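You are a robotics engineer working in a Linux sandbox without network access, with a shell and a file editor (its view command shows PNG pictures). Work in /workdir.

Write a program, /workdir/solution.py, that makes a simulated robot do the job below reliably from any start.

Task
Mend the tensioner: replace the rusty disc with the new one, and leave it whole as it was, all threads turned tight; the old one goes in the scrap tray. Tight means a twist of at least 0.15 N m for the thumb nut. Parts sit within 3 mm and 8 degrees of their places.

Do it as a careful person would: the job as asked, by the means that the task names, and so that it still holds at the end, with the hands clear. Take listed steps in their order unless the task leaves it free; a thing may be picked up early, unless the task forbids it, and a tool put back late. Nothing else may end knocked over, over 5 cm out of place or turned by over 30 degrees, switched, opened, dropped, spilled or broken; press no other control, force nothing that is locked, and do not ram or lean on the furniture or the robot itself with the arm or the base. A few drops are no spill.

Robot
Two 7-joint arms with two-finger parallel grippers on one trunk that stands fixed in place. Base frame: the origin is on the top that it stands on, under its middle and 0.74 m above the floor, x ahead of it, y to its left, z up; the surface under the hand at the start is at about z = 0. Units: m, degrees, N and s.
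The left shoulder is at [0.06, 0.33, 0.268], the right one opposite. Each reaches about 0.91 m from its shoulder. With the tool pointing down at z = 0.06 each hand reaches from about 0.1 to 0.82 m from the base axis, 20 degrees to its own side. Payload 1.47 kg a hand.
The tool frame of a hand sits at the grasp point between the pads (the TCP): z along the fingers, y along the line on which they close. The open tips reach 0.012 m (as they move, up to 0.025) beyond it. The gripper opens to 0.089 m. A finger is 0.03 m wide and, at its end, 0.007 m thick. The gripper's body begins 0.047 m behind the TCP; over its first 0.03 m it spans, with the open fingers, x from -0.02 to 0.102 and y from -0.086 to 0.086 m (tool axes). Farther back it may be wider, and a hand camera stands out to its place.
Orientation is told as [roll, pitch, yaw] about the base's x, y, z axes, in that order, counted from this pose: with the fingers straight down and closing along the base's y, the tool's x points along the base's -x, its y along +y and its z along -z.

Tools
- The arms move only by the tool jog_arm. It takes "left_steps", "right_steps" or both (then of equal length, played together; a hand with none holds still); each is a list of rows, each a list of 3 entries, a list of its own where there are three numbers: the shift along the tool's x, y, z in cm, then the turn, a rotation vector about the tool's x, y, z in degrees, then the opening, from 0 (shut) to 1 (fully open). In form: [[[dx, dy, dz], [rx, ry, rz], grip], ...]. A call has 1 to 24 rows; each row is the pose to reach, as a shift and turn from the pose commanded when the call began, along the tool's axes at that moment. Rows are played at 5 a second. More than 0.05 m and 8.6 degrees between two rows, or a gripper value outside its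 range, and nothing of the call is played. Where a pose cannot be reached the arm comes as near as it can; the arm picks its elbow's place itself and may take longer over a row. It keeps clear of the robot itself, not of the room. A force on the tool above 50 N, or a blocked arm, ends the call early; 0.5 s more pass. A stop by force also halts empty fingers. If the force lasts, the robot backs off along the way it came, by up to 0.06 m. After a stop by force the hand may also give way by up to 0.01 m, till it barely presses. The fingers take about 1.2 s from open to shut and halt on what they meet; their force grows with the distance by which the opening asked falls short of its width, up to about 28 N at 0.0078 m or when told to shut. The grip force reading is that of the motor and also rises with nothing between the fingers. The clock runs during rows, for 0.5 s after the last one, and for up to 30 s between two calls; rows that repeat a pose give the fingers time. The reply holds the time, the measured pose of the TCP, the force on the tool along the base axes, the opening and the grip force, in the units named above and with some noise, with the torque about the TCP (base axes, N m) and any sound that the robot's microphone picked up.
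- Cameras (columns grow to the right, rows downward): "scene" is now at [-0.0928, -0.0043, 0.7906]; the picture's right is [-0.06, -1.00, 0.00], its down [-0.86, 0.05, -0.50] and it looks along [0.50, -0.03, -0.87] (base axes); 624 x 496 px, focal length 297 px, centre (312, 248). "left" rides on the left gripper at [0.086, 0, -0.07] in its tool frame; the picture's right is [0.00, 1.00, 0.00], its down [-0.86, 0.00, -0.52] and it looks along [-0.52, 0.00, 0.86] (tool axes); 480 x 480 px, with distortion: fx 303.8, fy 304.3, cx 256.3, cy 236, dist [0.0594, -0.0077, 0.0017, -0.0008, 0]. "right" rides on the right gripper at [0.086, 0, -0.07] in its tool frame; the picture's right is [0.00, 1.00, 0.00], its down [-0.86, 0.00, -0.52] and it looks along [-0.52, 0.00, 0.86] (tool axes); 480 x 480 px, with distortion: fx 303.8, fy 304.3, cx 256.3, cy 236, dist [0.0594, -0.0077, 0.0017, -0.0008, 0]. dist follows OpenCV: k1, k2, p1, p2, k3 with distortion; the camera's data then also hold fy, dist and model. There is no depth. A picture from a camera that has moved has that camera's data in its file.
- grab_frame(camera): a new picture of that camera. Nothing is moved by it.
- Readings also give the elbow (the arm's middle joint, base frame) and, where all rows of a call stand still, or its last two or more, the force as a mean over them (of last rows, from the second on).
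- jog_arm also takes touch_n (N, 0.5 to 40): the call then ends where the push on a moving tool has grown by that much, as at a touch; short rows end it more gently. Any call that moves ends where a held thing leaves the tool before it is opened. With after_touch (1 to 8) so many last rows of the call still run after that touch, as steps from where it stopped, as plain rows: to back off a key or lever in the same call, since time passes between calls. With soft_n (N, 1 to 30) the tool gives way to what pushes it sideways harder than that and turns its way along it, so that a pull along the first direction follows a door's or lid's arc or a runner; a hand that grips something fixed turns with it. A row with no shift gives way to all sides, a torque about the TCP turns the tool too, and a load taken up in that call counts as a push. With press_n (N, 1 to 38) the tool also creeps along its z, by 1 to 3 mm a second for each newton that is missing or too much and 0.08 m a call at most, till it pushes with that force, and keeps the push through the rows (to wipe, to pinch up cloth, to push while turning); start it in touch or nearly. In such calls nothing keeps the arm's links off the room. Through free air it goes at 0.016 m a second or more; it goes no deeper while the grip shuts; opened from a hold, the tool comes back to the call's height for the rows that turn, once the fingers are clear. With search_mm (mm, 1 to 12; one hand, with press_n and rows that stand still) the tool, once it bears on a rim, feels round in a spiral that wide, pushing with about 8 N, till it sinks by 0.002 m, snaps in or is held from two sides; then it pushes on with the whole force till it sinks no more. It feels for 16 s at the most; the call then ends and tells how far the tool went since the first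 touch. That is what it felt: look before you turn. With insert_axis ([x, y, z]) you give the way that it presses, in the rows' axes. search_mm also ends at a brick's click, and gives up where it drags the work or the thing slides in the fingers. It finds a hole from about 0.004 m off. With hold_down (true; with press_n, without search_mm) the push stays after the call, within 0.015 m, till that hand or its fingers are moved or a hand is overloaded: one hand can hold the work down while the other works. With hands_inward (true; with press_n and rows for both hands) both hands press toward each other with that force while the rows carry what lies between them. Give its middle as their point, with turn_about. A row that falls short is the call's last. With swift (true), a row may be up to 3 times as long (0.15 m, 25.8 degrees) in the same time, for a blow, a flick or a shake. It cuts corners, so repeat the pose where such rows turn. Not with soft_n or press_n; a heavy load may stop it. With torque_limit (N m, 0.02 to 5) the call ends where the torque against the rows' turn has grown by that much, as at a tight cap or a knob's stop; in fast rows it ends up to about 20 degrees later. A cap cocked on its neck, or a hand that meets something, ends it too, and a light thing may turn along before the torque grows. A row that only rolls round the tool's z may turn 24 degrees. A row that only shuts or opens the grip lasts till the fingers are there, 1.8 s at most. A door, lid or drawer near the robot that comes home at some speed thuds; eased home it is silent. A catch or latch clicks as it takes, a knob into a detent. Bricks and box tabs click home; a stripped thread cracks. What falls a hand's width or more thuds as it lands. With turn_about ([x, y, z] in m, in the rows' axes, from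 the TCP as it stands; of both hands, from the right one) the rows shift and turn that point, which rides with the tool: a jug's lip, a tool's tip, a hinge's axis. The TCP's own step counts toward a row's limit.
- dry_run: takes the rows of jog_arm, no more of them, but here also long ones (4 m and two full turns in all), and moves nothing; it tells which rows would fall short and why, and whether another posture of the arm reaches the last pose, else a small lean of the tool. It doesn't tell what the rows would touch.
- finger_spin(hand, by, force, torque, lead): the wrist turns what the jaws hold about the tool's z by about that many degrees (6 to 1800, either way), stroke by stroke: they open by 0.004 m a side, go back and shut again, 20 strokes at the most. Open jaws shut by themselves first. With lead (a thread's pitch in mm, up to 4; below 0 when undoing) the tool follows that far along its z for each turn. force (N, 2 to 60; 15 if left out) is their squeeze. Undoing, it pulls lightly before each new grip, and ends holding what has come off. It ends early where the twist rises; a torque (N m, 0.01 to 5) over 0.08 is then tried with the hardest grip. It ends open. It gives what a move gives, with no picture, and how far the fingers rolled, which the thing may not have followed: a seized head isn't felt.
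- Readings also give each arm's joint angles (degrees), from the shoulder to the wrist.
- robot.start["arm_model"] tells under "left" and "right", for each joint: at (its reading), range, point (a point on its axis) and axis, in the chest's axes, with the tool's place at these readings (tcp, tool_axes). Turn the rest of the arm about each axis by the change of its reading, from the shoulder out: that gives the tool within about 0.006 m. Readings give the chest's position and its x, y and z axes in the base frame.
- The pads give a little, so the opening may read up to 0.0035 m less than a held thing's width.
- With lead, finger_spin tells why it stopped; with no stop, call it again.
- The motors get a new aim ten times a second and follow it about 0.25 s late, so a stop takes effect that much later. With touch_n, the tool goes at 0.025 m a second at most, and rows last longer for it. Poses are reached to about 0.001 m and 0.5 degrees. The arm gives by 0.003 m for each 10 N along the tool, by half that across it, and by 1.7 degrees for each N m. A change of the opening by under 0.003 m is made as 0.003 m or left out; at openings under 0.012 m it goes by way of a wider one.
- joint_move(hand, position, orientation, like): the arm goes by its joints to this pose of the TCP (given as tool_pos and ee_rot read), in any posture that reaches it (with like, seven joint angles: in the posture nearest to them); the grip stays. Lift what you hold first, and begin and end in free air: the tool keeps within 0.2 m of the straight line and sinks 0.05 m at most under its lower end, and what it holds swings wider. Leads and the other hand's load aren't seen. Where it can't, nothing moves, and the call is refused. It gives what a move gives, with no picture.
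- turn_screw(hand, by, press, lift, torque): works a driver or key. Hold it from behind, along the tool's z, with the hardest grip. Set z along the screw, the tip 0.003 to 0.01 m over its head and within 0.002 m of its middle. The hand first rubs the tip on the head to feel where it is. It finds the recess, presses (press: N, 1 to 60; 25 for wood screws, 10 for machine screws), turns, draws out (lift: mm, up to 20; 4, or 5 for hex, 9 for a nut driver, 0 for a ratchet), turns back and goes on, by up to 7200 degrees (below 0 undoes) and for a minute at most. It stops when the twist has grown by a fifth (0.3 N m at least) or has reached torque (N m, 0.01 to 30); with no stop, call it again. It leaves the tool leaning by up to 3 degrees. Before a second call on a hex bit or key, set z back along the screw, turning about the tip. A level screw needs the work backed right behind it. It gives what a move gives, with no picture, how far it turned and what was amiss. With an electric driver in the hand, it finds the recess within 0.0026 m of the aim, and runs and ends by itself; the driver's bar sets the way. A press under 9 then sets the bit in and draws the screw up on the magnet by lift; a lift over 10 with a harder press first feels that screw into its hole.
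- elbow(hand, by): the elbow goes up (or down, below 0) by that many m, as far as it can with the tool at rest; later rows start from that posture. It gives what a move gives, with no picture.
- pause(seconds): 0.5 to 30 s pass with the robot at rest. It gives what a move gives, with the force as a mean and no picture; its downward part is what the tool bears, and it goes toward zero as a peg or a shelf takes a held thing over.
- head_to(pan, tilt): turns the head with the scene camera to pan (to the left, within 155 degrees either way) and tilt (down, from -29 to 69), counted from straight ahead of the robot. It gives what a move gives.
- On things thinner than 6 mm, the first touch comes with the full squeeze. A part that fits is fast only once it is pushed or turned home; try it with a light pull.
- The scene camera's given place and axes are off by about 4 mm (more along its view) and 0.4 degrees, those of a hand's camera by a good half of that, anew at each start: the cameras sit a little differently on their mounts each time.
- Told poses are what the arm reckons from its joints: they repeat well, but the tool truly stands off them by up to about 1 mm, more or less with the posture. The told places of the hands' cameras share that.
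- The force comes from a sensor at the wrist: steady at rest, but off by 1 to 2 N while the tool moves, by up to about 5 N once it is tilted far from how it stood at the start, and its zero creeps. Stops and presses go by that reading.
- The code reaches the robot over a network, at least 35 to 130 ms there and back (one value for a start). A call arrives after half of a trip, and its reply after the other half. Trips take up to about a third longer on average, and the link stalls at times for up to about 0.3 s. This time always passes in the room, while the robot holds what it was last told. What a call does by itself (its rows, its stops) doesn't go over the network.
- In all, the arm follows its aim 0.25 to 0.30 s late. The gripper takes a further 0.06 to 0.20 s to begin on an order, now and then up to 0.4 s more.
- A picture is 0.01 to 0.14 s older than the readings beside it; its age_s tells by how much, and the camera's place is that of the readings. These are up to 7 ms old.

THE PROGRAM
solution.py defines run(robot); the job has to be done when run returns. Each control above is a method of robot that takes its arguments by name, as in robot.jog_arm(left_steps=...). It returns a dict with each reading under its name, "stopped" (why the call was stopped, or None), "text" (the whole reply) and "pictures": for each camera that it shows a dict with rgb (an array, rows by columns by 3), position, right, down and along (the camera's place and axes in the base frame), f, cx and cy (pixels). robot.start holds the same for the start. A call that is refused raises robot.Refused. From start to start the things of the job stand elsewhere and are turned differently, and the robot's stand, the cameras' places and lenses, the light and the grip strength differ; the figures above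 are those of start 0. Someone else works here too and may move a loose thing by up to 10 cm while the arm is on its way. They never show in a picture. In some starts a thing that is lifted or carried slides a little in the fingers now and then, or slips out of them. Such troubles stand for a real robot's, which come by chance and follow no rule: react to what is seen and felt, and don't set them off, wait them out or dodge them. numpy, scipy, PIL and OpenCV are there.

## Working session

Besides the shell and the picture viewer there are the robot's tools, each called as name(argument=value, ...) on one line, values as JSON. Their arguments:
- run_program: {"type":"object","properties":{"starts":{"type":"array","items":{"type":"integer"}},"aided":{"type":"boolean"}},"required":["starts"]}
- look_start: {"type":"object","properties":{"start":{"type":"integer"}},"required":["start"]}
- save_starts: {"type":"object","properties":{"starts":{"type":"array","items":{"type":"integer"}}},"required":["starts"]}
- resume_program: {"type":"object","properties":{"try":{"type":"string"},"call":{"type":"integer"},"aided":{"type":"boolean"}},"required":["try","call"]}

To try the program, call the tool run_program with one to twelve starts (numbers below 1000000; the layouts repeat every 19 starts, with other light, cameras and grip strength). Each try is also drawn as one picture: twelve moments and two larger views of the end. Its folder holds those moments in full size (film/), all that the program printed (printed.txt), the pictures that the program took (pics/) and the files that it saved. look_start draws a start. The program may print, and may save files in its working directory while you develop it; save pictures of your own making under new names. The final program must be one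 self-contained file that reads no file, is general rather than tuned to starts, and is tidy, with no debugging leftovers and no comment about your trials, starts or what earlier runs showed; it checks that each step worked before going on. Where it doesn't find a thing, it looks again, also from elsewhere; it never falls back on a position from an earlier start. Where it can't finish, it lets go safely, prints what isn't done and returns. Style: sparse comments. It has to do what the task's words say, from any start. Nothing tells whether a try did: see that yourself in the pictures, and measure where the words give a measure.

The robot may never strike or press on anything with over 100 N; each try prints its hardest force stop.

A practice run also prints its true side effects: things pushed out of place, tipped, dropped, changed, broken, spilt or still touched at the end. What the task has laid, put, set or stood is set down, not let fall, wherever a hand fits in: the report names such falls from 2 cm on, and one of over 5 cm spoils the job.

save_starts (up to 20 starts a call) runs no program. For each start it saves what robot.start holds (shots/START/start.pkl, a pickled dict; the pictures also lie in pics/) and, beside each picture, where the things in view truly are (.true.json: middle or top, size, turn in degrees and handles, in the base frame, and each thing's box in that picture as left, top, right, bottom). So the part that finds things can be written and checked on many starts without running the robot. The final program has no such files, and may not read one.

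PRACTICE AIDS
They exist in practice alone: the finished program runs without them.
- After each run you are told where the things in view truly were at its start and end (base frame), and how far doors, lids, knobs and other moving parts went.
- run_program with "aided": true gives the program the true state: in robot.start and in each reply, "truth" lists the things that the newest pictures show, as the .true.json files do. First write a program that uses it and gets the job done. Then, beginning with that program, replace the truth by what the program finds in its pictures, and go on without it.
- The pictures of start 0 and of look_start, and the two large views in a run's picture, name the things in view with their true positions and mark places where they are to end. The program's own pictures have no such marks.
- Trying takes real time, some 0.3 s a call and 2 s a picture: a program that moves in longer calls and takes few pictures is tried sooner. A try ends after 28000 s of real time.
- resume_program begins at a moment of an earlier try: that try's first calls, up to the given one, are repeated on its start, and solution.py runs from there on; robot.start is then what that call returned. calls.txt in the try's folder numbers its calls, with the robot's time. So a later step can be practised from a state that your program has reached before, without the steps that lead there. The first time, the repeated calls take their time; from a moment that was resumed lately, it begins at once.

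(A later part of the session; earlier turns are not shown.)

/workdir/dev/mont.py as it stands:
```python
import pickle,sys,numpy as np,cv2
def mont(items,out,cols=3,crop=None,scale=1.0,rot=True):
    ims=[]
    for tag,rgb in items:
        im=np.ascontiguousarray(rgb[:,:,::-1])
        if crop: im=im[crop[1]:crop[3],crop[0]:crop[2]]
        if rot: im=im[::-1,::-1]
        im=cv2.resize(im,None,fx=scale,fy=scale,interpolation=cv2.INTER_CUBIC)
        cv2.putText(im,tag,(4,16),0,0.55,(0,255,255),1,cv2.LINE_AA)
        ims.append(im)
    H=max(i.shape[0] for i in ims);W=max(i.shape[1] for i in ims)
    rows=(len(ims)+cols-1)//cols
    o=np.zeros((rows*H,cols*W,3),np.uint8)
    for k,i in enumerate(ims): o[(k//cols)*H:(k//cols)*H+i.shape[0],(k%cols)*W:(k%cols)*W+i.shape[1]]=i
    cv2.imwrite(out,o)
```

View /workdir/v/a.png

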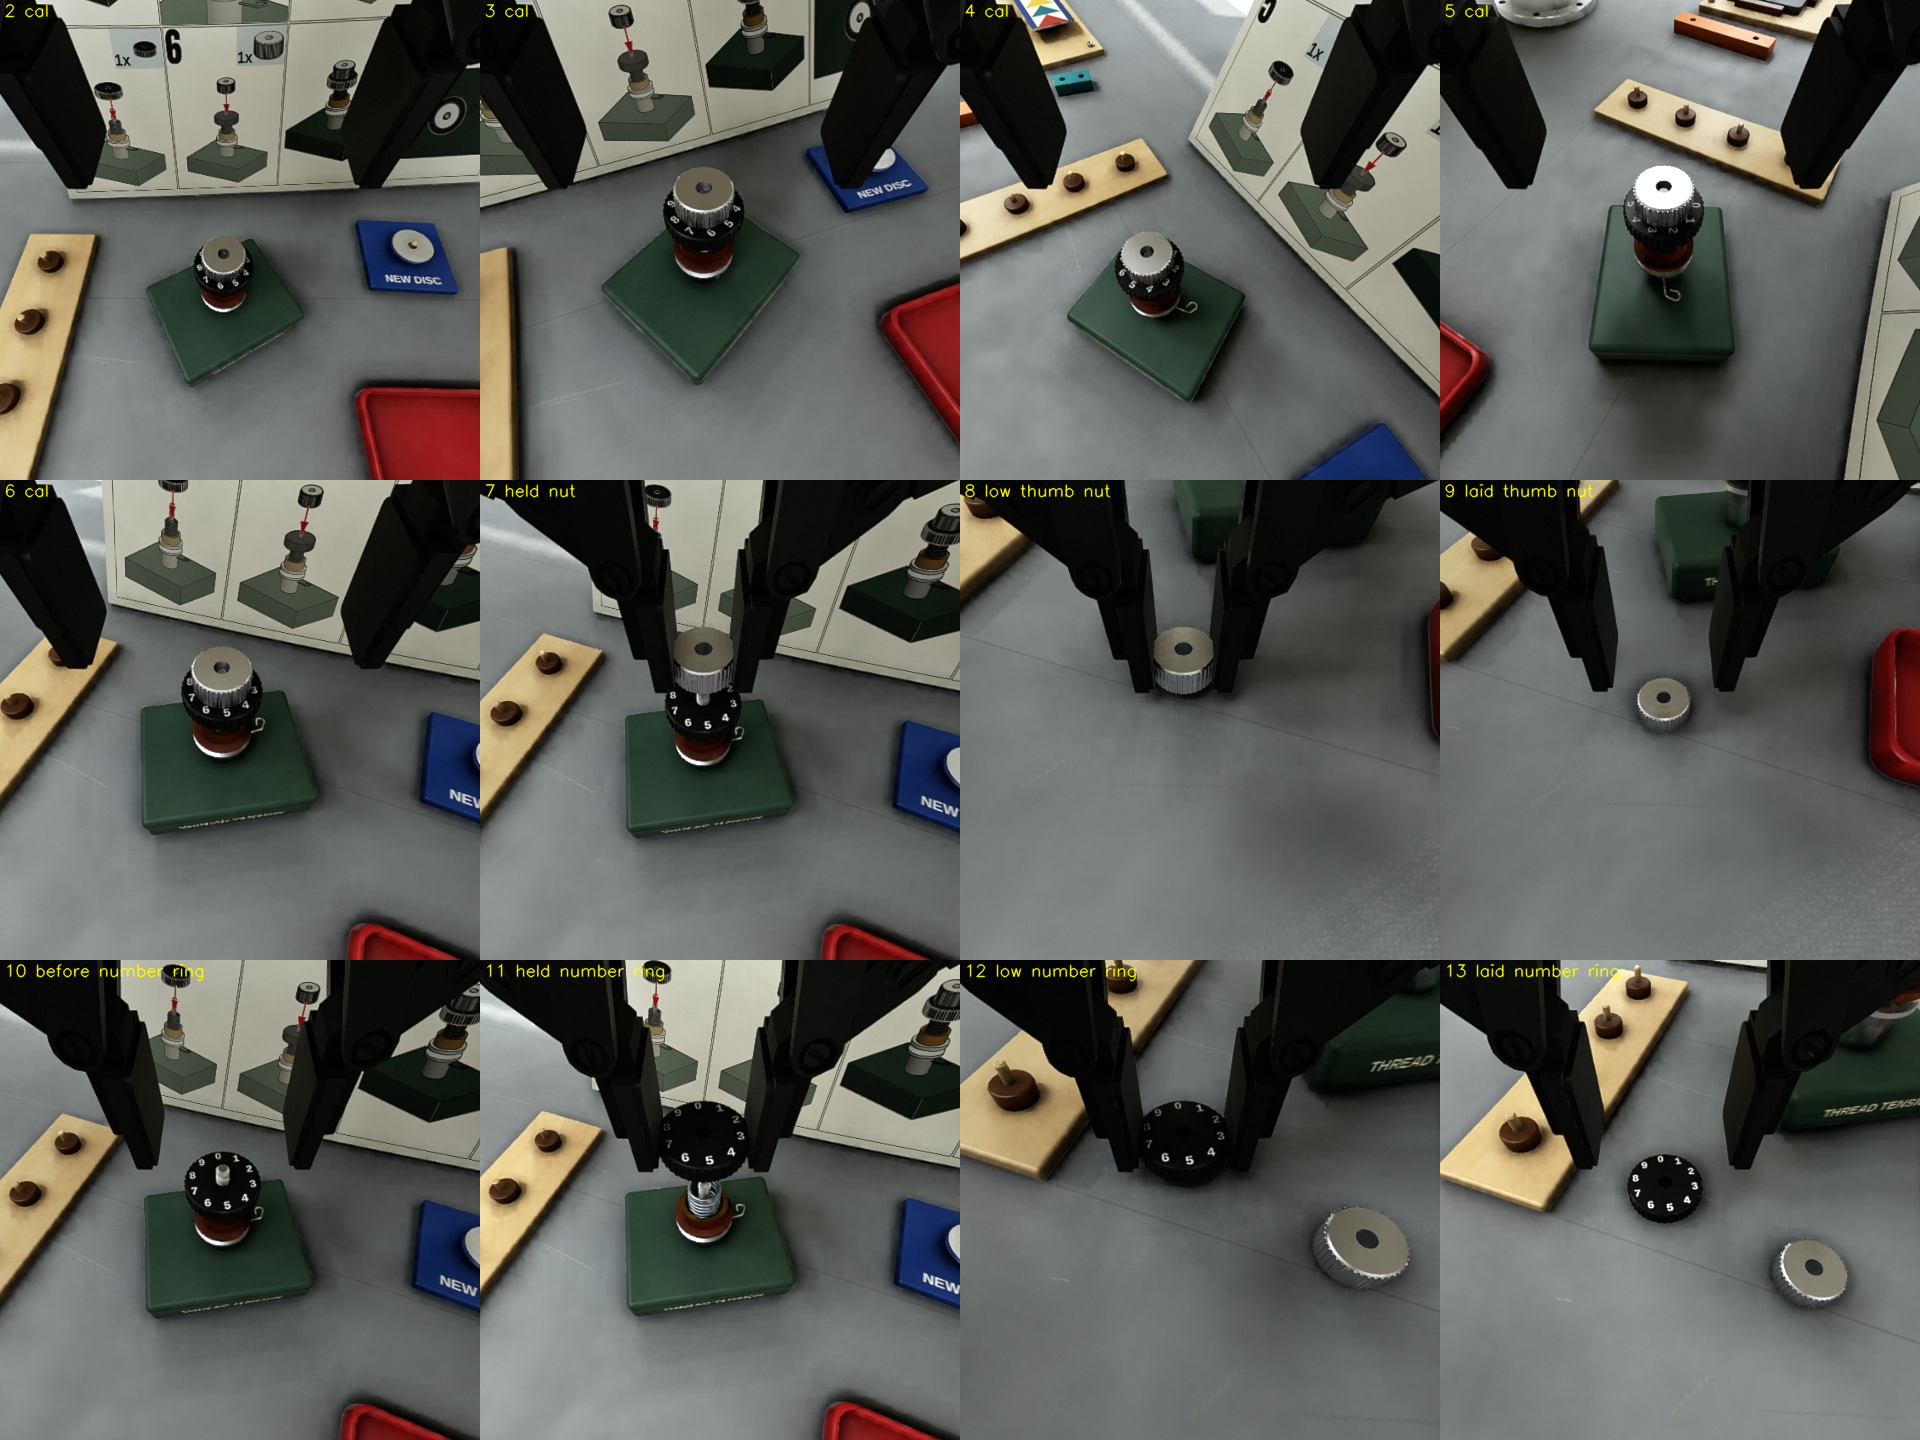

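View /workdir/v/b.png

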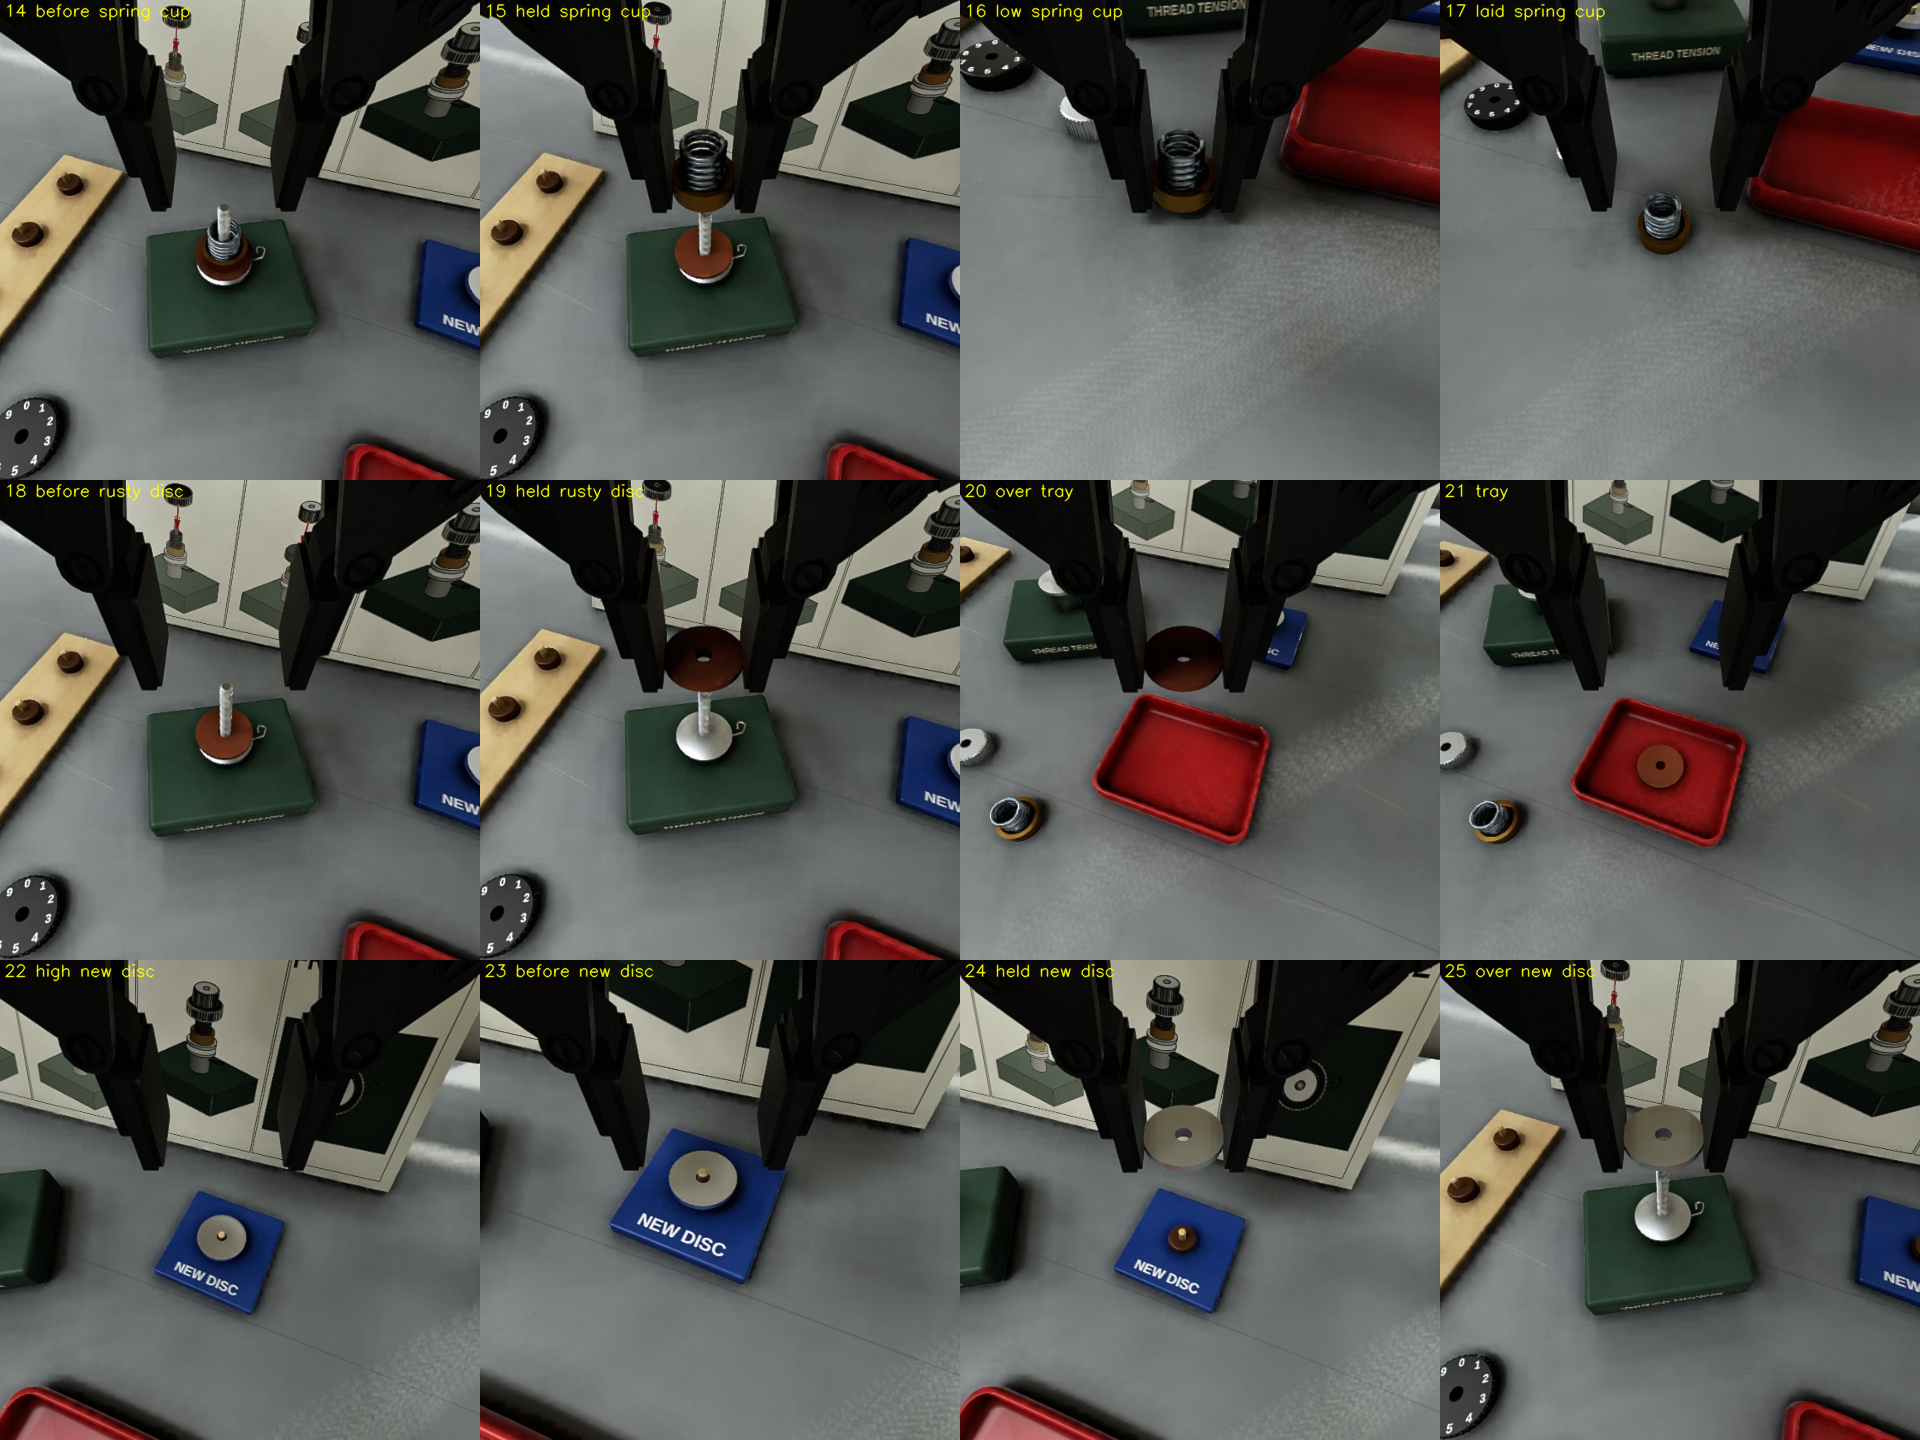

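View /workdir/v/c.png

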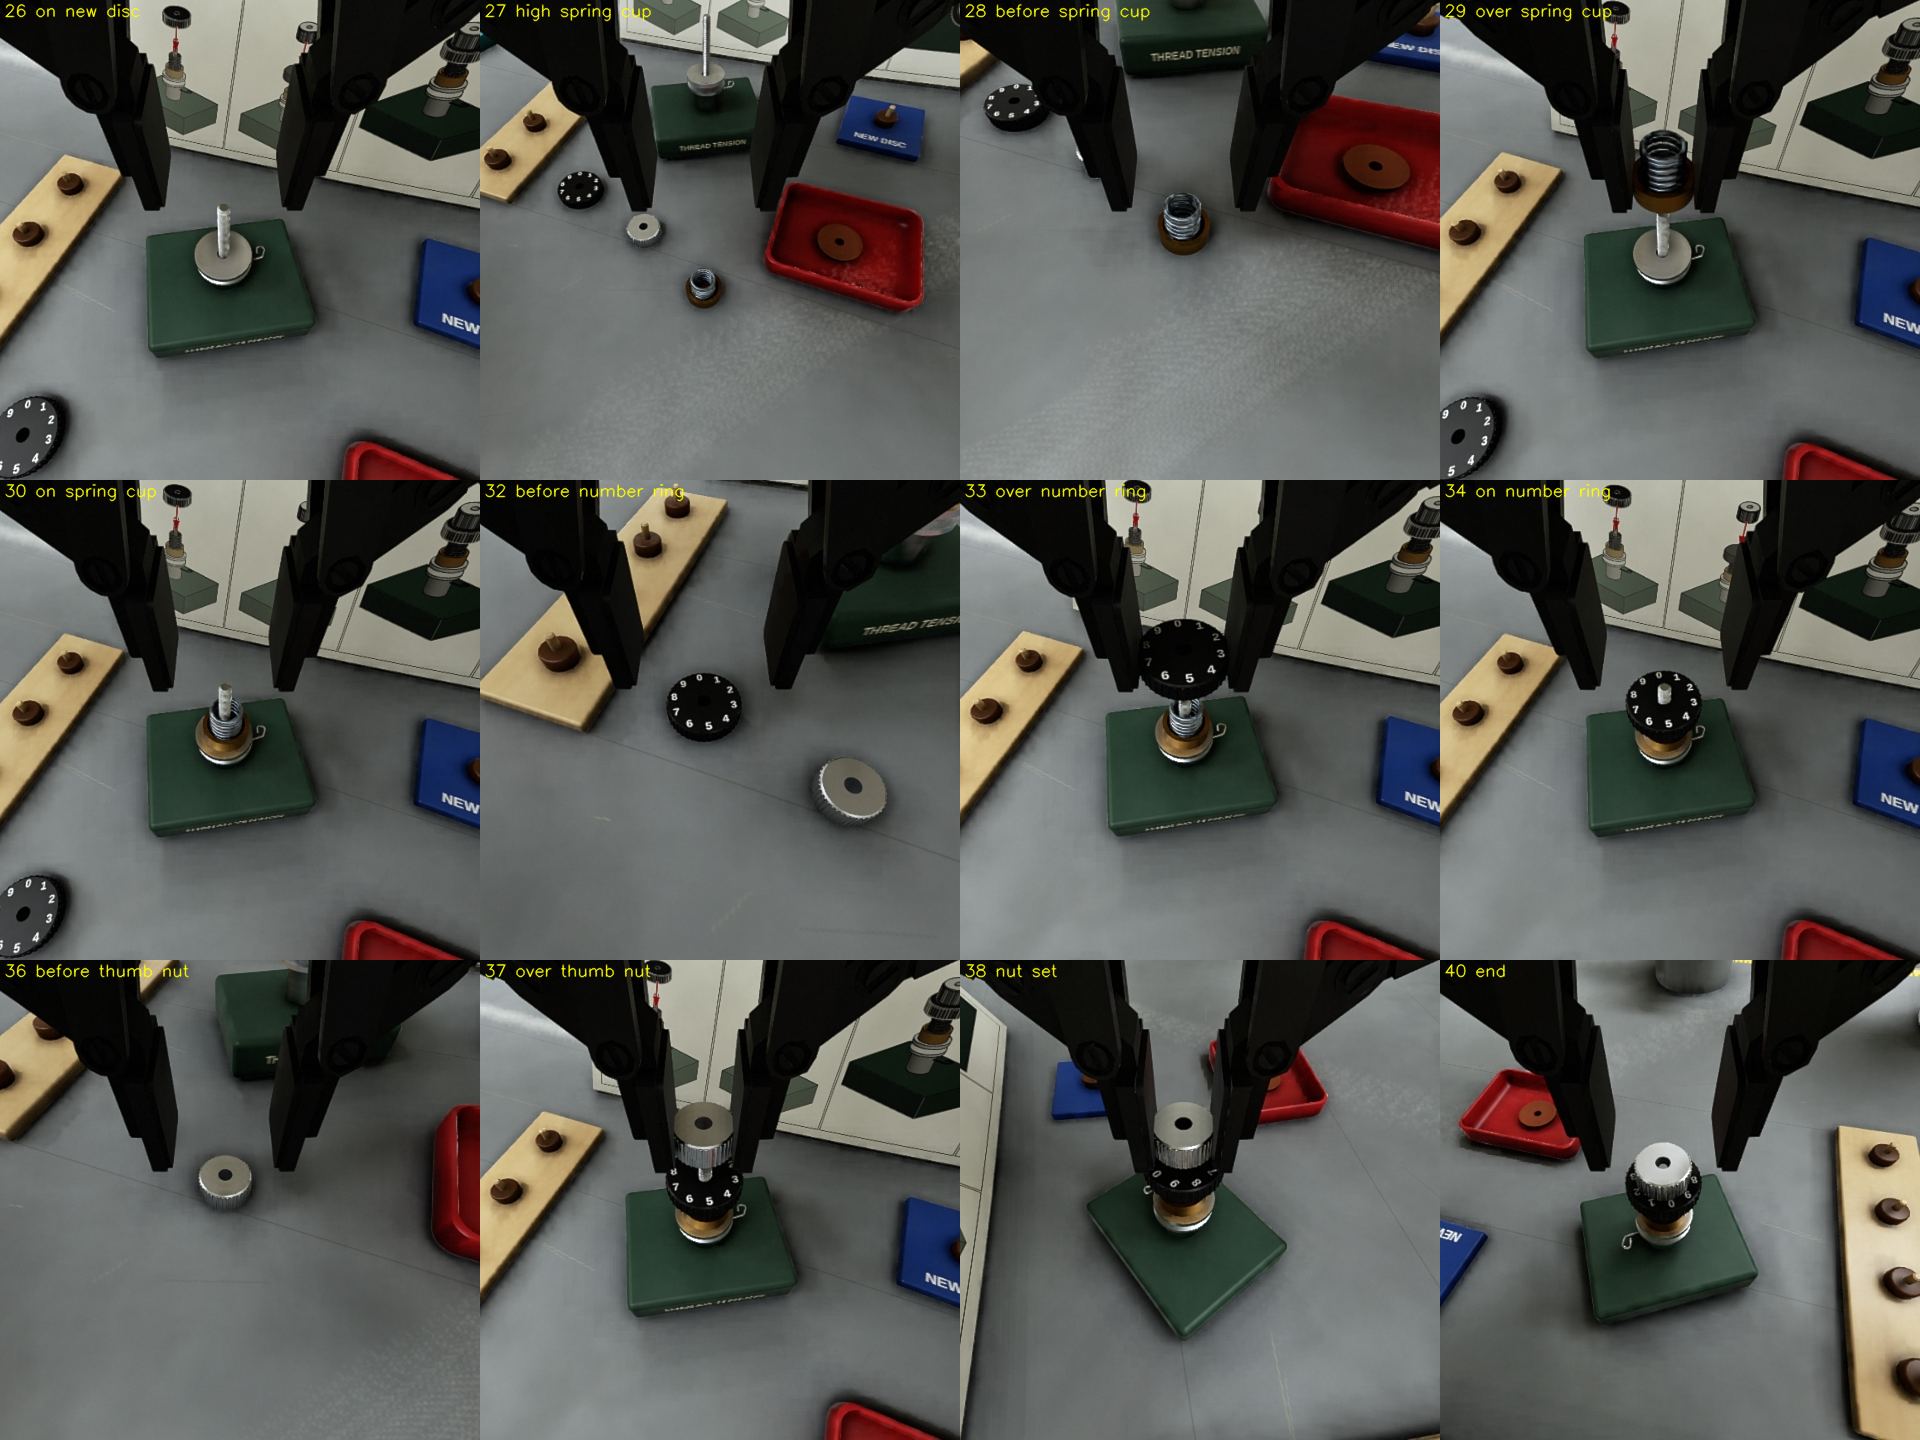

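```bash
cd /workdir; cat > /tmp/m.py <<'E'
import sys,pickle; sys.path.insert(0,'dev')
from mont import *
it=[]
for s in (1,3,4,7,8):
    L=pickle.load(open(f'runs/006_start{s}/log.pkl','rb'))
    for i in [3,5,6,7]:
        it.append((f'{s} {i} '+L[i]['tag'],L[i]['pic']['rgb']))
mont(it,'v/a.png',cols=8,scale=2.0,crop=(197,195,317,350))
for s in range(1,9):
    L=pickle.load(open(f'runs/006_start{s}/log.pkl','rb'))
    print(s,[(e['tag'][:9],e['read']['left_tool_pos'][2]) for e in L if e['tag'] in('nut set','first turn')])
E
python3 /tmp/m.py; ls runs/006_start5; cat runs/006_start5/printed.txt | sed -n 20,45p | cut -c1-220
```

```text
1 [('nut set', 0.1226), ('first tur', 0.122)]
2 [('nut set', 0.1194), ('first tur', 0.1193)]
3 [('nut set', 0.1202), ('first tur', 0.1197)]
4 [('nut set', 0.1215), ('first tur', 0.1207)]
5 [('nut set', 0.1194), ('first tur', 0.1188)]
6 [('nut set', 0.1209), ('first tur', 0.1207)]
7 [('nut set', 0.1215), ('first tur', 0.1211)]
8 [('nut set', 0.1254), ('first tur', 0.1247)]
calls.txt
film
film.png
log.pkl
pics
printed.txt
solution.py
  137 laid spring cup [410 -39  60] gap 0.0389 | cup [410 -41   5] y-92 t0; spring [410 -41  13] y-92 t0
  140 before rusty disc [314  58 135] gap 0.0455 | 
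  144 held rusty disc [314  58 131] gap 0.0315 | rusty disc [314  58 109] y-92 t0
  146 over tray [248 -82 132] gap 0.0315 | rusty disc [248 -81 109] y-92 t0
  153 tray [248 -82 135] gap 0.0444 | rusty disc [249 -82   7] y-92 t0
  155 high new disc [ 356 -128  135] gap 0.0444 | 
  156 before new disc [ 357 -127   70] gap 0.0444 | 
      >> 159.9 ['stopped in row 3 (left hand): the held thing left the tool; the commanded pose is now the measured one']
  160 held new disc [ 356 -127  132] gap 0.0 | new disc [361 -71   4] y26 t176
  162 over new disc [312  57 131] gap 0.0 | 
      >> 182.6 ['the left tool went since the first touch: [-0.0001, -0.0009, 0.0]']
  185 on new disc [312  58 132] gap 0.0439 | 
  187 high spring cup [410 -42 132] gap 0.0389 | 
  188 before spring cup [409 -41  57] gap 0.0389 | 
  195 over spring cup [312  57 129] gap 0.0248 | 
  203 on spring cup [312  57 132] gap 0.0368 | 
  205 high number ring [181  91 131] gap 0.0488 | 
  206 before number ring [181  91  56] gap 0.0488 | 
  213 over number ring [312  57 129] gap 0.0345 | 
      >> 222.9 ['the left tool went since the first touch: [0.0008, 0.0011, 0.0]', 'stopped in row 4 (left hand): it sank and bears again, or is held from two sides; the commanded pose is now the measured one']
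  225 on number ring [313  57 135] gap 0.0476 | 
  228 high thumb nut [180  28 135] gap 0.0384 | 
  229 before thumb nut [180  29  60] gap 0.0384 | 
  236 over thumb nut [313  57 133] gap 0.0223 | 
  242 nut set [313  57 119] gap 0.0223 | 
tighten [0.3137, 0.0571, 0.1188] [1.7, 0.4, -0.7] [-0.01, -0.09, 0.02] [0.1, -0.1, -9.9]
```

View /workdir/v/a.png

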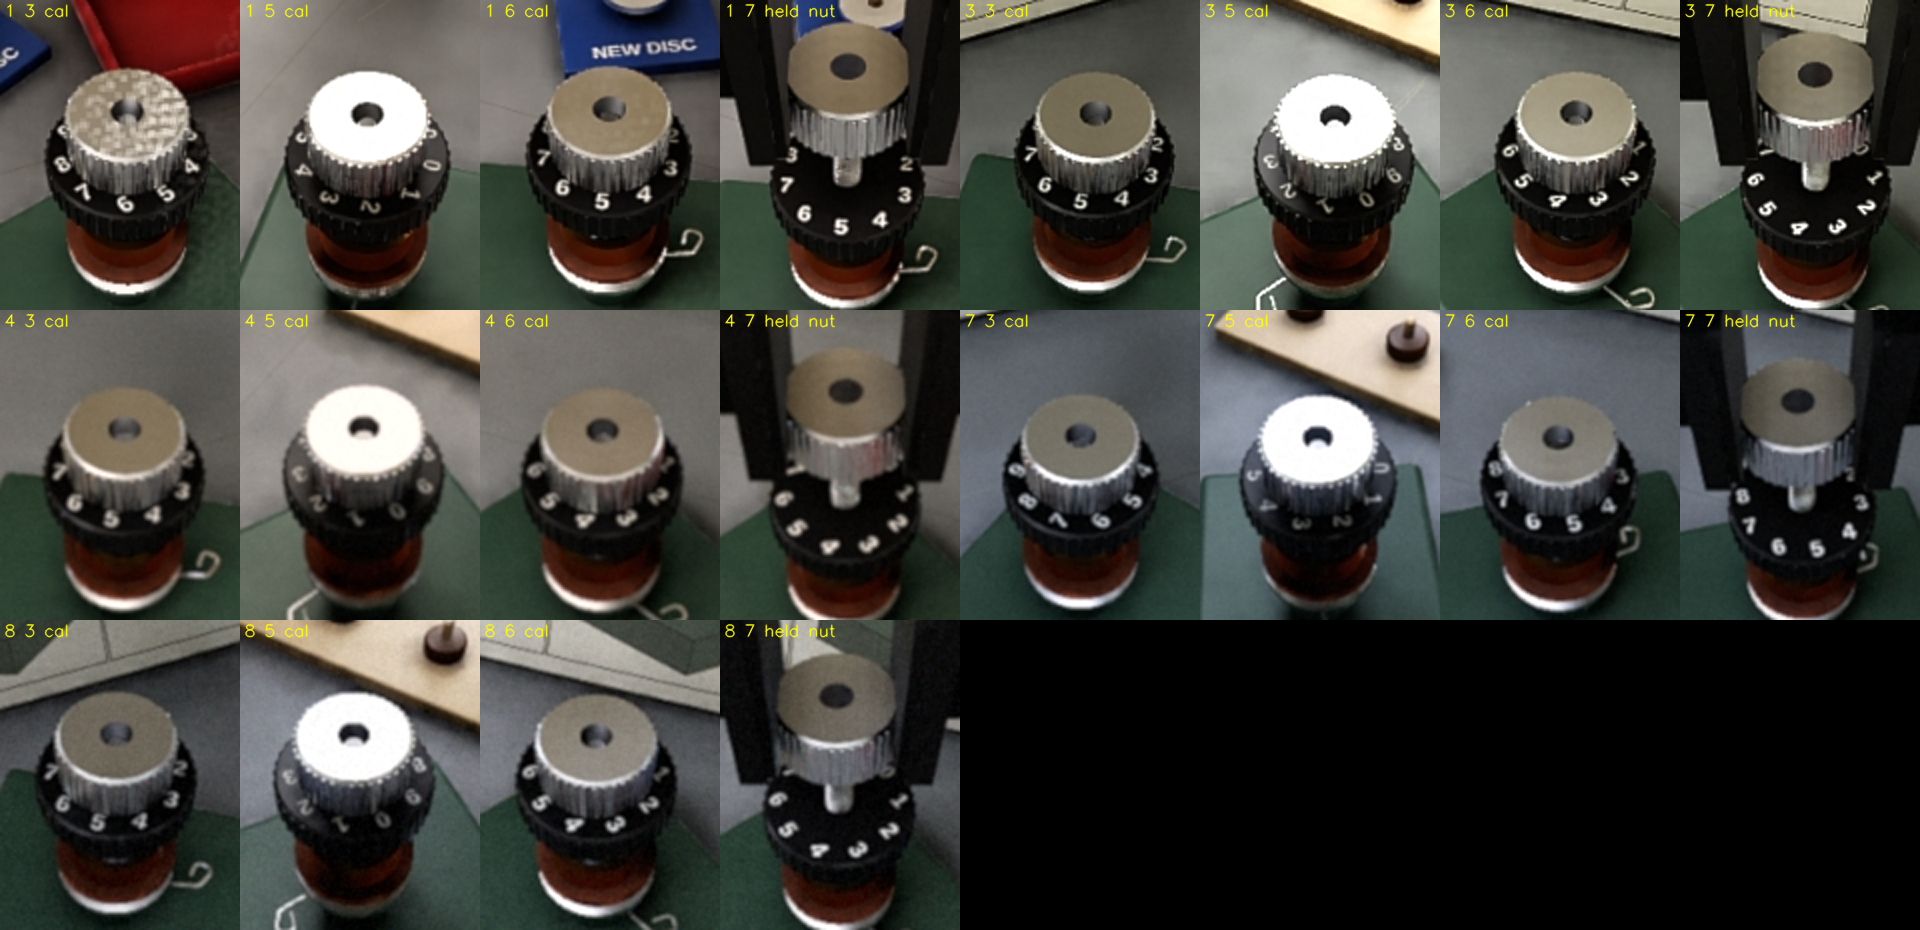

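```bash
mkdir -p /workdir/src; cd /workdir; cat > src/a_vision.py <<'E'
import numpy as np
import cv2
from scipy.optimize import least_squares
from scipy.spatial.transform import Rotation as Rot

MM = 0.001
UP = np.array([0.0, 0.0, 1.0])


def unit(v):
    return v / np.maximum(np.linalg.norm(v, axis=-1, keepdims=True), 1e-12)


def at(xy, z):
    return np.array([xy[0], xy[1], z], float)


def sample(image, uv):
    """Bilinear samples at pixel places of any leading shape; zero outside."""
    flat = uv.reshape(-1, 2).astype(np.float32)
    n = len(flat)
    flat = np.concatenate([flat, np.zeros((-n % 256, 2), np.float32)]).reshape(-1, 256, 2)
    out = cv2.remap(image, flat, None, cv2.INTER_LINEAR)
    return out.reshape((-1,) + image.shape[2:])[:n].reshape(uv.shape[:-1] + image.shape[2:])


class Shot:
    """A picture with its camera, corrected by the measured error of the mount."""

    def __init__(self, pic, mount):
        self.pic = pic
        self.rgb = pic['rgb'].astype(np.float32)
        self.tone = np.sqrt(self.rgb + 4) * 16
        self.tensors = {}
        self.mount(mount)

    def mount(self, error):
        axes = np.array([self.pic['right'], self.pic['down'], self.pic['along']], float)
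        self.eye = np.array(self.pic['position'], float) + error[:3] @ axes
        self.axes = Rot.from_rotvec(error[3:]).as_matrix() @ axes

    def project(self, points):
        p = self.pic
        c = (points - self.eye) @ self.axes.T
        depth = np.maximum(c[..., 2], 1e-3)
        x, y = np.clip(c[..., 0] / depth, -1.5, 1.5), np.clip(c[..., 1] / depth, -1.5, 1.5)
        k1, k2, p1, p2, k3 = p.get('dist', np.zeros(5))
        r = x * x + y * y
        g = 1 + r * (k1 + r * (k2 + r * k3))
        u = x * g + 2 * p1 * x * y + p2 * (r + 2 * x * x)
        v = y * g + 2 * p2 * x * y + p1 * (r + 2 * y * y)
        return np.stack([p['f'] * u + p['cx'], p.get('fy', p['f']) * v + p['cy']], -1)

    def trace(self, points, tangents):
        uv = self.project(points)
        t = unit(self.project(points + 1e-4 * tangents) - uv)
        return uv, np.stack([t[..., 1], -t[..., 0]], -1)

    def tensor(self, blur):
        """Edge direction as a doubled angle, near unit length wherever an edge is clear."""
        if blur not in self.tensors:
            image = cv2.GaussianBlur(self.tone, (0, 0), 0.8)
            gx, gy = (cv2.Sobel(image, cv2.CV_32F, *d, scale=1 / 8) for d in ((1, 0), (0, 1)))
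            t = np.dstack([(gx * gx - gy * gy).sum(2), (2 * gx * gy).sum(2), (gx * gx + gy * gy).sum(2)])
            t = cv2.GaussianBlur(t, (0, 0), blur)
            self.tensors[blur] = t[..., :2] / (t[..., 2:] + 4 * np.median(t[..., 2]) + 12)
        return self.tensors[blur]

    def support(self, points, tangents, blur=0.6):
        """How well each outline point lies on an edge that runs its way: -1 to 1."""
        uv, n = self.trace(points, tangents)
        t = sample(self.tensor(blur), uv)
        return t[..., 0] * (n[..., 0] ** 2 - n[..., 1] ** 2) + t[..., 1] * 2 * n[..., 0] * n[..., 1]

    def snap(self, points, tangents, span):
        """The edge next to each outline point: place, normal and weight."""
        uv, n = self.trace(points, tangents)
        s = np.arange(-span - 1, span + 1.01, 0.25)
        side = np.stack([-n[:, 1], n[:, 0]], -1)
        line = uv[:, None] + s[None, :, None] * n[:, None]
        profile = sum(sample(self.rgb, line + k * side[:, None]) for k in (-1, 0, 1)) / 3
        profile = cv2.GaussianBlur(profile, (0, 0), sigmaX=2, sigmaY=0.01)
        slope = np.linalg.norm(profile[:, 2:] - profile[:, :-2], axis=2) * 2
        s = s[1:-1]
        peak = np.zeros_like(slope)
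        peak[:, 1:-1] = slope[:, 1:-1] * (slope[:, 1:-1] >= np.maximum(slope[:, :-2], slope[:, 2:]))
        peak *= np.abs(s) <= span
        k = np.clip(np.argmax(np.sqrt(peak) * np.exp(-0.5 * (s / span) ** 2), 1), 1, len(s) - 2)
        i = np.arange(len(k))
        a, b, c = slope[i, k - 1], slope[i, k], slope[i, k + 1]
        shift = s[k] + 0.125 * np.clip((a - c) / np.minimum(a - 2 * b + c, -1e-6), -1, 1)
        inside = (uv > 6).all(1) & (uv < np.array(self.rgb.shape[1::-1]) - 6).all(1)
        return uv + shift[:, None] * n, n, inside * peak[i, k] / (peak[i, k] + 12)


def arcs(spec, foot, axis, eye):
    """Points and tangents on circles round an axis.

    Each row of spec is radius and height in mm, and the range of angles on both sides of the
    direction towards the eye.
    """
    r, h, phi = [], [], []
    for radius, height, start, end in spec:
        n = max(4, int((end - start) / 180 * (8 + radius)))
        a = np.radians(start + (np.arange(n) + 0.5) * (end - start) / n)
        phi += [a, -a]
        r += [np.full(2 * n, radius * MM)]
        h += [np.full(2 * n, height * MM)]
    r, h, phi = (np.concatenate(v)[:, None] for v in (r, h, phi))
    foot, axis = np.asarray(foot, float)[..., None, :], np.asarray(axis, float)[..., None, :]
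    side = unit(np.cross(axis, eye - foot))
    near = np.cross(side, axis)
    points = foot + h * axis + r * (np.cos(phi) * near + np.sin(phi) * side)
    return points, np.cos(phi) * side - np.sin(phi) * near


def fit(outlines, guess, spread, spans=(2.5, 1.5, 1.2)):
    """Fit parameters so that outlines(parameters), a list of (shot, points, tangents), lie on edges."""
    guess, spread = np.array(guess, float), np.array(spread, float)
    x = np.zeros(len(guess))
    for span in spans:
        edges = [shot.snap(p, t, span) for shot, p, t in outlines(guess + x * spread)]

        def misfit(x):
            off = [w * ((shot.project(p) - uv) * n).sum(1)
                   for (shot, p, _), (uv, n, w) in zip(outlines(guess + x * spread), edges)]
            off = np.concatenate(off) / 0.4
            return np.concatenate([np.sign(off) * np.sqrt(np.log1p(off ** 2)), x])

        x = least_squares(misfit, x, diff_step=1e-4, max_nfev=15, method='lm').x
    return guess + x * spread


def grid(centre, half, step, z):
    d = np.arange(-half, half + step / 2, step)
    x, y = np.meshgrid(centre[0] + d, centre[1] + d)
    return np.stack([x.ravel(), y.ravel(), np.full(x.size, z)], -1)
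E
cat > dev/h.py <<'E'
import sys,pickle,glob,time
sys.path.insert(0,'/workdir/dev')
import numpy as np,cv2
from mont import mont
def load_src(*names):
    g={}
    for n in names: exec(compile(open('/workdir/src/'+n+'.py').read(),n,'exec'),g)
    return g
def T(e):
    t=e['truth']
    if isinstance(t,dict): t=t['things']
    return {x['name']:x for x in t if 'centre' in x}
def log(s,run='006'): return pickle.load(open(f'/workdir/runs/{run}_start{s}/log.pkl','rb'))
def draw(shot,P=None,centre=None,half=50,S=4,tag='',gain=1.0,col=(0,255,0)):
    im=shot.pic['rgb']
    if gain!=1: im=(255*(im/255.)**(1/gain)).astype(np.uint8)
    c=np.round(shot.project(np.array(centre if centre is not None else P.mean(0)))).astype(int)
    M=np.array([[S,0,-(c[0]-half)*S],[0,S,-(c[1]-half)*S]],float)
    o=cv2.warpAffine(im,M,(int(2*half*S),int(2*half*S)),flags=cv2.INTER_CUBIC)
    if P is not None:
        for q in (shot.project(P)-(c-half))*S: cv2.circle(o,tuple(np.round(q*16).astype(int)),12,col,-1,cv2.LINE_AA,4)
    return (tag,o)
np.set_printoptions(precision=2,suppress=True,linewidth=170)
E
cat > /tmp/c1.py <<'E'
import sys; sys.path.insert(0,'/workdir/dev')
from h import *
globals().update(load_src('a_vision'))
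NUT=[(11.3,99,0,180),(3.3,99,40,180)]
it=[]
for s in range(1,9):
    L=log(s); b=np.array(T(L[2])['tensioner block']['centre'][:2]); t0=time.time()
    shots=[Shot(e['pic'],np.zeros(6)) for e in L[2:7]]
    cs=[]
    for sh in shots:
        G=grid(b,0.012,0.0005,0); sc=sh.support(*arcs(NUT,G,UP,sh.eye)).mean(-1); c=G[sc.argmax()]
        c=fit(lambda x:[(sh,*arcs([(x[2],99,0,180),(x[3],99,40,180)],at(x,0),UP,sh.eye))],[c[0],c[1],11.3,3.3],[.003,.003,1,1])
        cs.append(c)
        if s in(1,4,7): it.append(draw(sh,arcs([(c[2],99,0,180),(c[3],99,40,180)],at(c,0),UP,sh.eye)[0],half=40,tag=f'{sc.max():.2f}'))
    cs=np.array(cs)
    uv=[sh.project(at(c,.099)) for sh,c in zip(shots,cs)]
    def res(x):
        r=[]
        for sh,u in zip(shots,uv):
            sh.mount(x[:6]); r+=list((sh.project(at(x[6:],.099))-u)/0.3)
        return np.r_[r,x[:3]/0.003,x[3:6]/0.005]
    o=least_squares(res,np.r_[np.zeros(6),b],x_scale=0.001)
    print(s,'r',cs[:,2],cs[:,3],'t',o.x[:3]*1000,'w',np.degrees(o.x[3:6]),'P-true',(o.x[6:]-b)*1000,'res',o.fun[:10]*0.3,round(time.time()-t0,1))
mont(it,'/workdir/v/a.png',cols=5)
E
python3 /tmp/c1.py
```

```text
Traceback (most recent call last):
  File "/tmp/c1.py", line 12, in <module>
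    c=fit(lambda x:[(sh,*arcs([(x[2],99,0,180),(x[3],99,40,180)],at(x,0),UP,sh.eye))],[c[0],c[1],11.3,3.3],[.003,.003,1,1])
  File "a_vision", line 130, in fit
  File "a_vision", line 125, in misfit
ValueError: operands could not be broadcast together with shapes (56,2) (54,2) 
```

View /workdir/v/a.png

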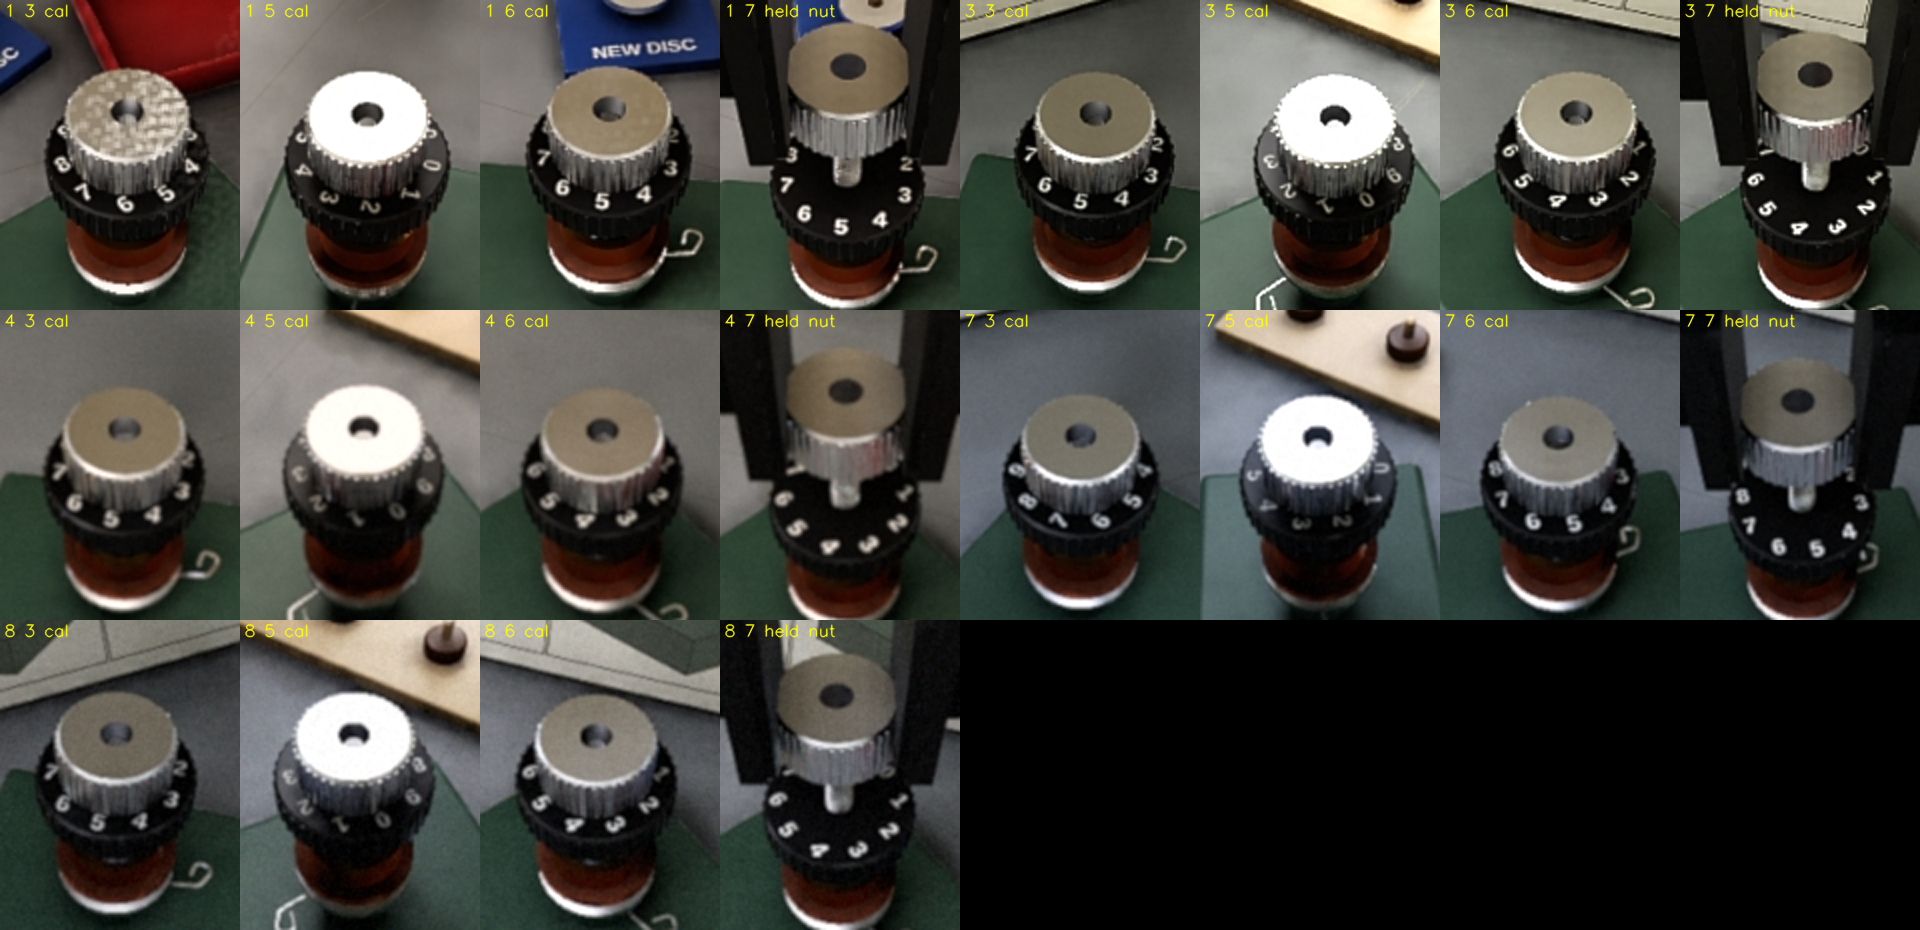

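```bash
cd /workdir; python3 - <<'E'
s=open('src/a_vision.py').read()
i=s.index('def fit('); j=s.index('def grid(')
s=s[:i]+'''def fit(outlines, guess, spread, spans=(2.5, 1.5, 1.2)):
    """Fit parameters so that outlines(parameters), a list of (shot, points, tangents), lie on edges."""
    guess, spread = np.array(guess, float), np.array(spread, float)
    x, eye = np.zeros(len(guess)), np.eye(len(guess))

    def pixels(x):
        return np.concatenate([shot.project(p) for shot, p, _ in outlines(guess + x * spread)])

    for span in spans:
        edges = [shot.snap(p, t, span) for shot, p, t in outlines(guess + x * spread)]
        uv, n, weight = (np.concatenate(v) for v in zip(*edges))
        now = pixels(x)
        off = ((now - uv) * n).sum(1)
        slopes = np.stack([((pixels(x + 0.01 * e) - now) * n).sum(1) * 100 for e in eye], 1)
        step = np.zeros(len(x))
        for scale in (span, span / 2, 0.5, 0.4, 0.4, 0.4):
            w = weight / (0.16 + (0.4 * (off + slopes @ step) / scale) ** 2)
            step = -np.linalg.solve(slopes.T @ (slopes * w[:, None]) + eye, slopes.T @ (w * off) + x)
        x += step
    return guess + x * spread


'''+s[j:]
s=s.replace("n = max(4, int((end - start) / 180 * (8 + radius)))","n = (end - start) // (8 if radius > 6 else 15)")
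open('src/a_vision.py','w').write(s)
E
python3 /tmp/c1.py
```

```text
1 r [11.92 12.2  12.88 12.35 12.2 ] [3.29 3.43 3.37 3.34 3.47] t [1.78 0.25 4.81] w [-0.06  0.04 -0.21] P-true [0.37 0.39] res [-0.1  -0.29  0.11  0.03  0.07  0.42  0.09 -0.15 -0.17 -0.01] 0.3
2 r [11.69 11.86 12.69 11.98 11.87] [3.23 3.4  3.43 3.22 3.34] t [-0.11  0.59  4.81] w [-0.   -0.06 -0.15] P-true [-0.49  0.22] res [ 0.06 -0.13  0.11  0.08 -0.02  0.21  0.06  0.   -0.19 -0.16] 0.2
3 r [11.47 11.73 12.48 11.91 11.67] [3.25 3.36 3.43 3.14 3.32] t [2.55 0.19 3.1 ] w [-0.02 -0.08 -0.22] P-true [-0.11 -1.01] res [-0.03 -0.18  0.11 -0.24  0.09  0.3   0.14 -0.13 -0.3   0.26] 0.2
4 r [11.29 11.63 12.69 12.02 11.58] [3.14 3.33 3.18 3.05 3.23] t [0.81 1.67 3.93] w [-0.14 -0.09 -0.15] P-true [-0.25 -0.13] res [ 0.16 -0.3  -0.07  0.12 -0.16  0.28  0.11 -0.08 -0.02 -0.04] 0.3
5 r [11.55 11.79 12.59 11.92 11.8 ] [3.34 3.39 3.42 3.29 3.38] t [-0.37 -0.53  2.67] w [-0.02 -0.15 -0.26] P-true [0.09 0.02] res [ 0.06 -0.15 -0.07  0.16  0.09  0.24 -0.03 -0.12 -0.02 -0.14] 0.2
6 r [11.36 11.63 12.57 11.76 11.6 ] [3.13 3.3  3.21 3.08 3.23] t [ 0.16 -1.21  0.87] w [ 0.03  0.07 -0.15] P-true [ 0.37 -0.24] res [-0.2  -0.07 -0.01 -0.02  0.23  0.21 -0.05 -0.18  0.02  0.07] 0.2
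7 r [11.35 11.26 12.24 11.57 11.27] [2.97 3.11 3.16 2.96 3.15] t [-0.07  2.76  0.26] w [-0.04  0.17 -0.17] P-true [ 0.09 -0.31] res [-0.24 -0.28  0.22 -0.14  0.17  0.37  0.1  -0.14 -0.29  0.19] 0.2
8 r [11.55 11.83 12.72 12.05 11.87] [3.16 3.36 3.25 3.12 3.3 ] t [-0.16  0.85  4.5 ] w [-0.27  0.33  0.1 ] P-true [-0.14 -0.92] res [-0.04 -0.42 -0.16  0.27 -0.3   0.32  0.1  -0.13  0.34 -0.1 ] 0.2
```

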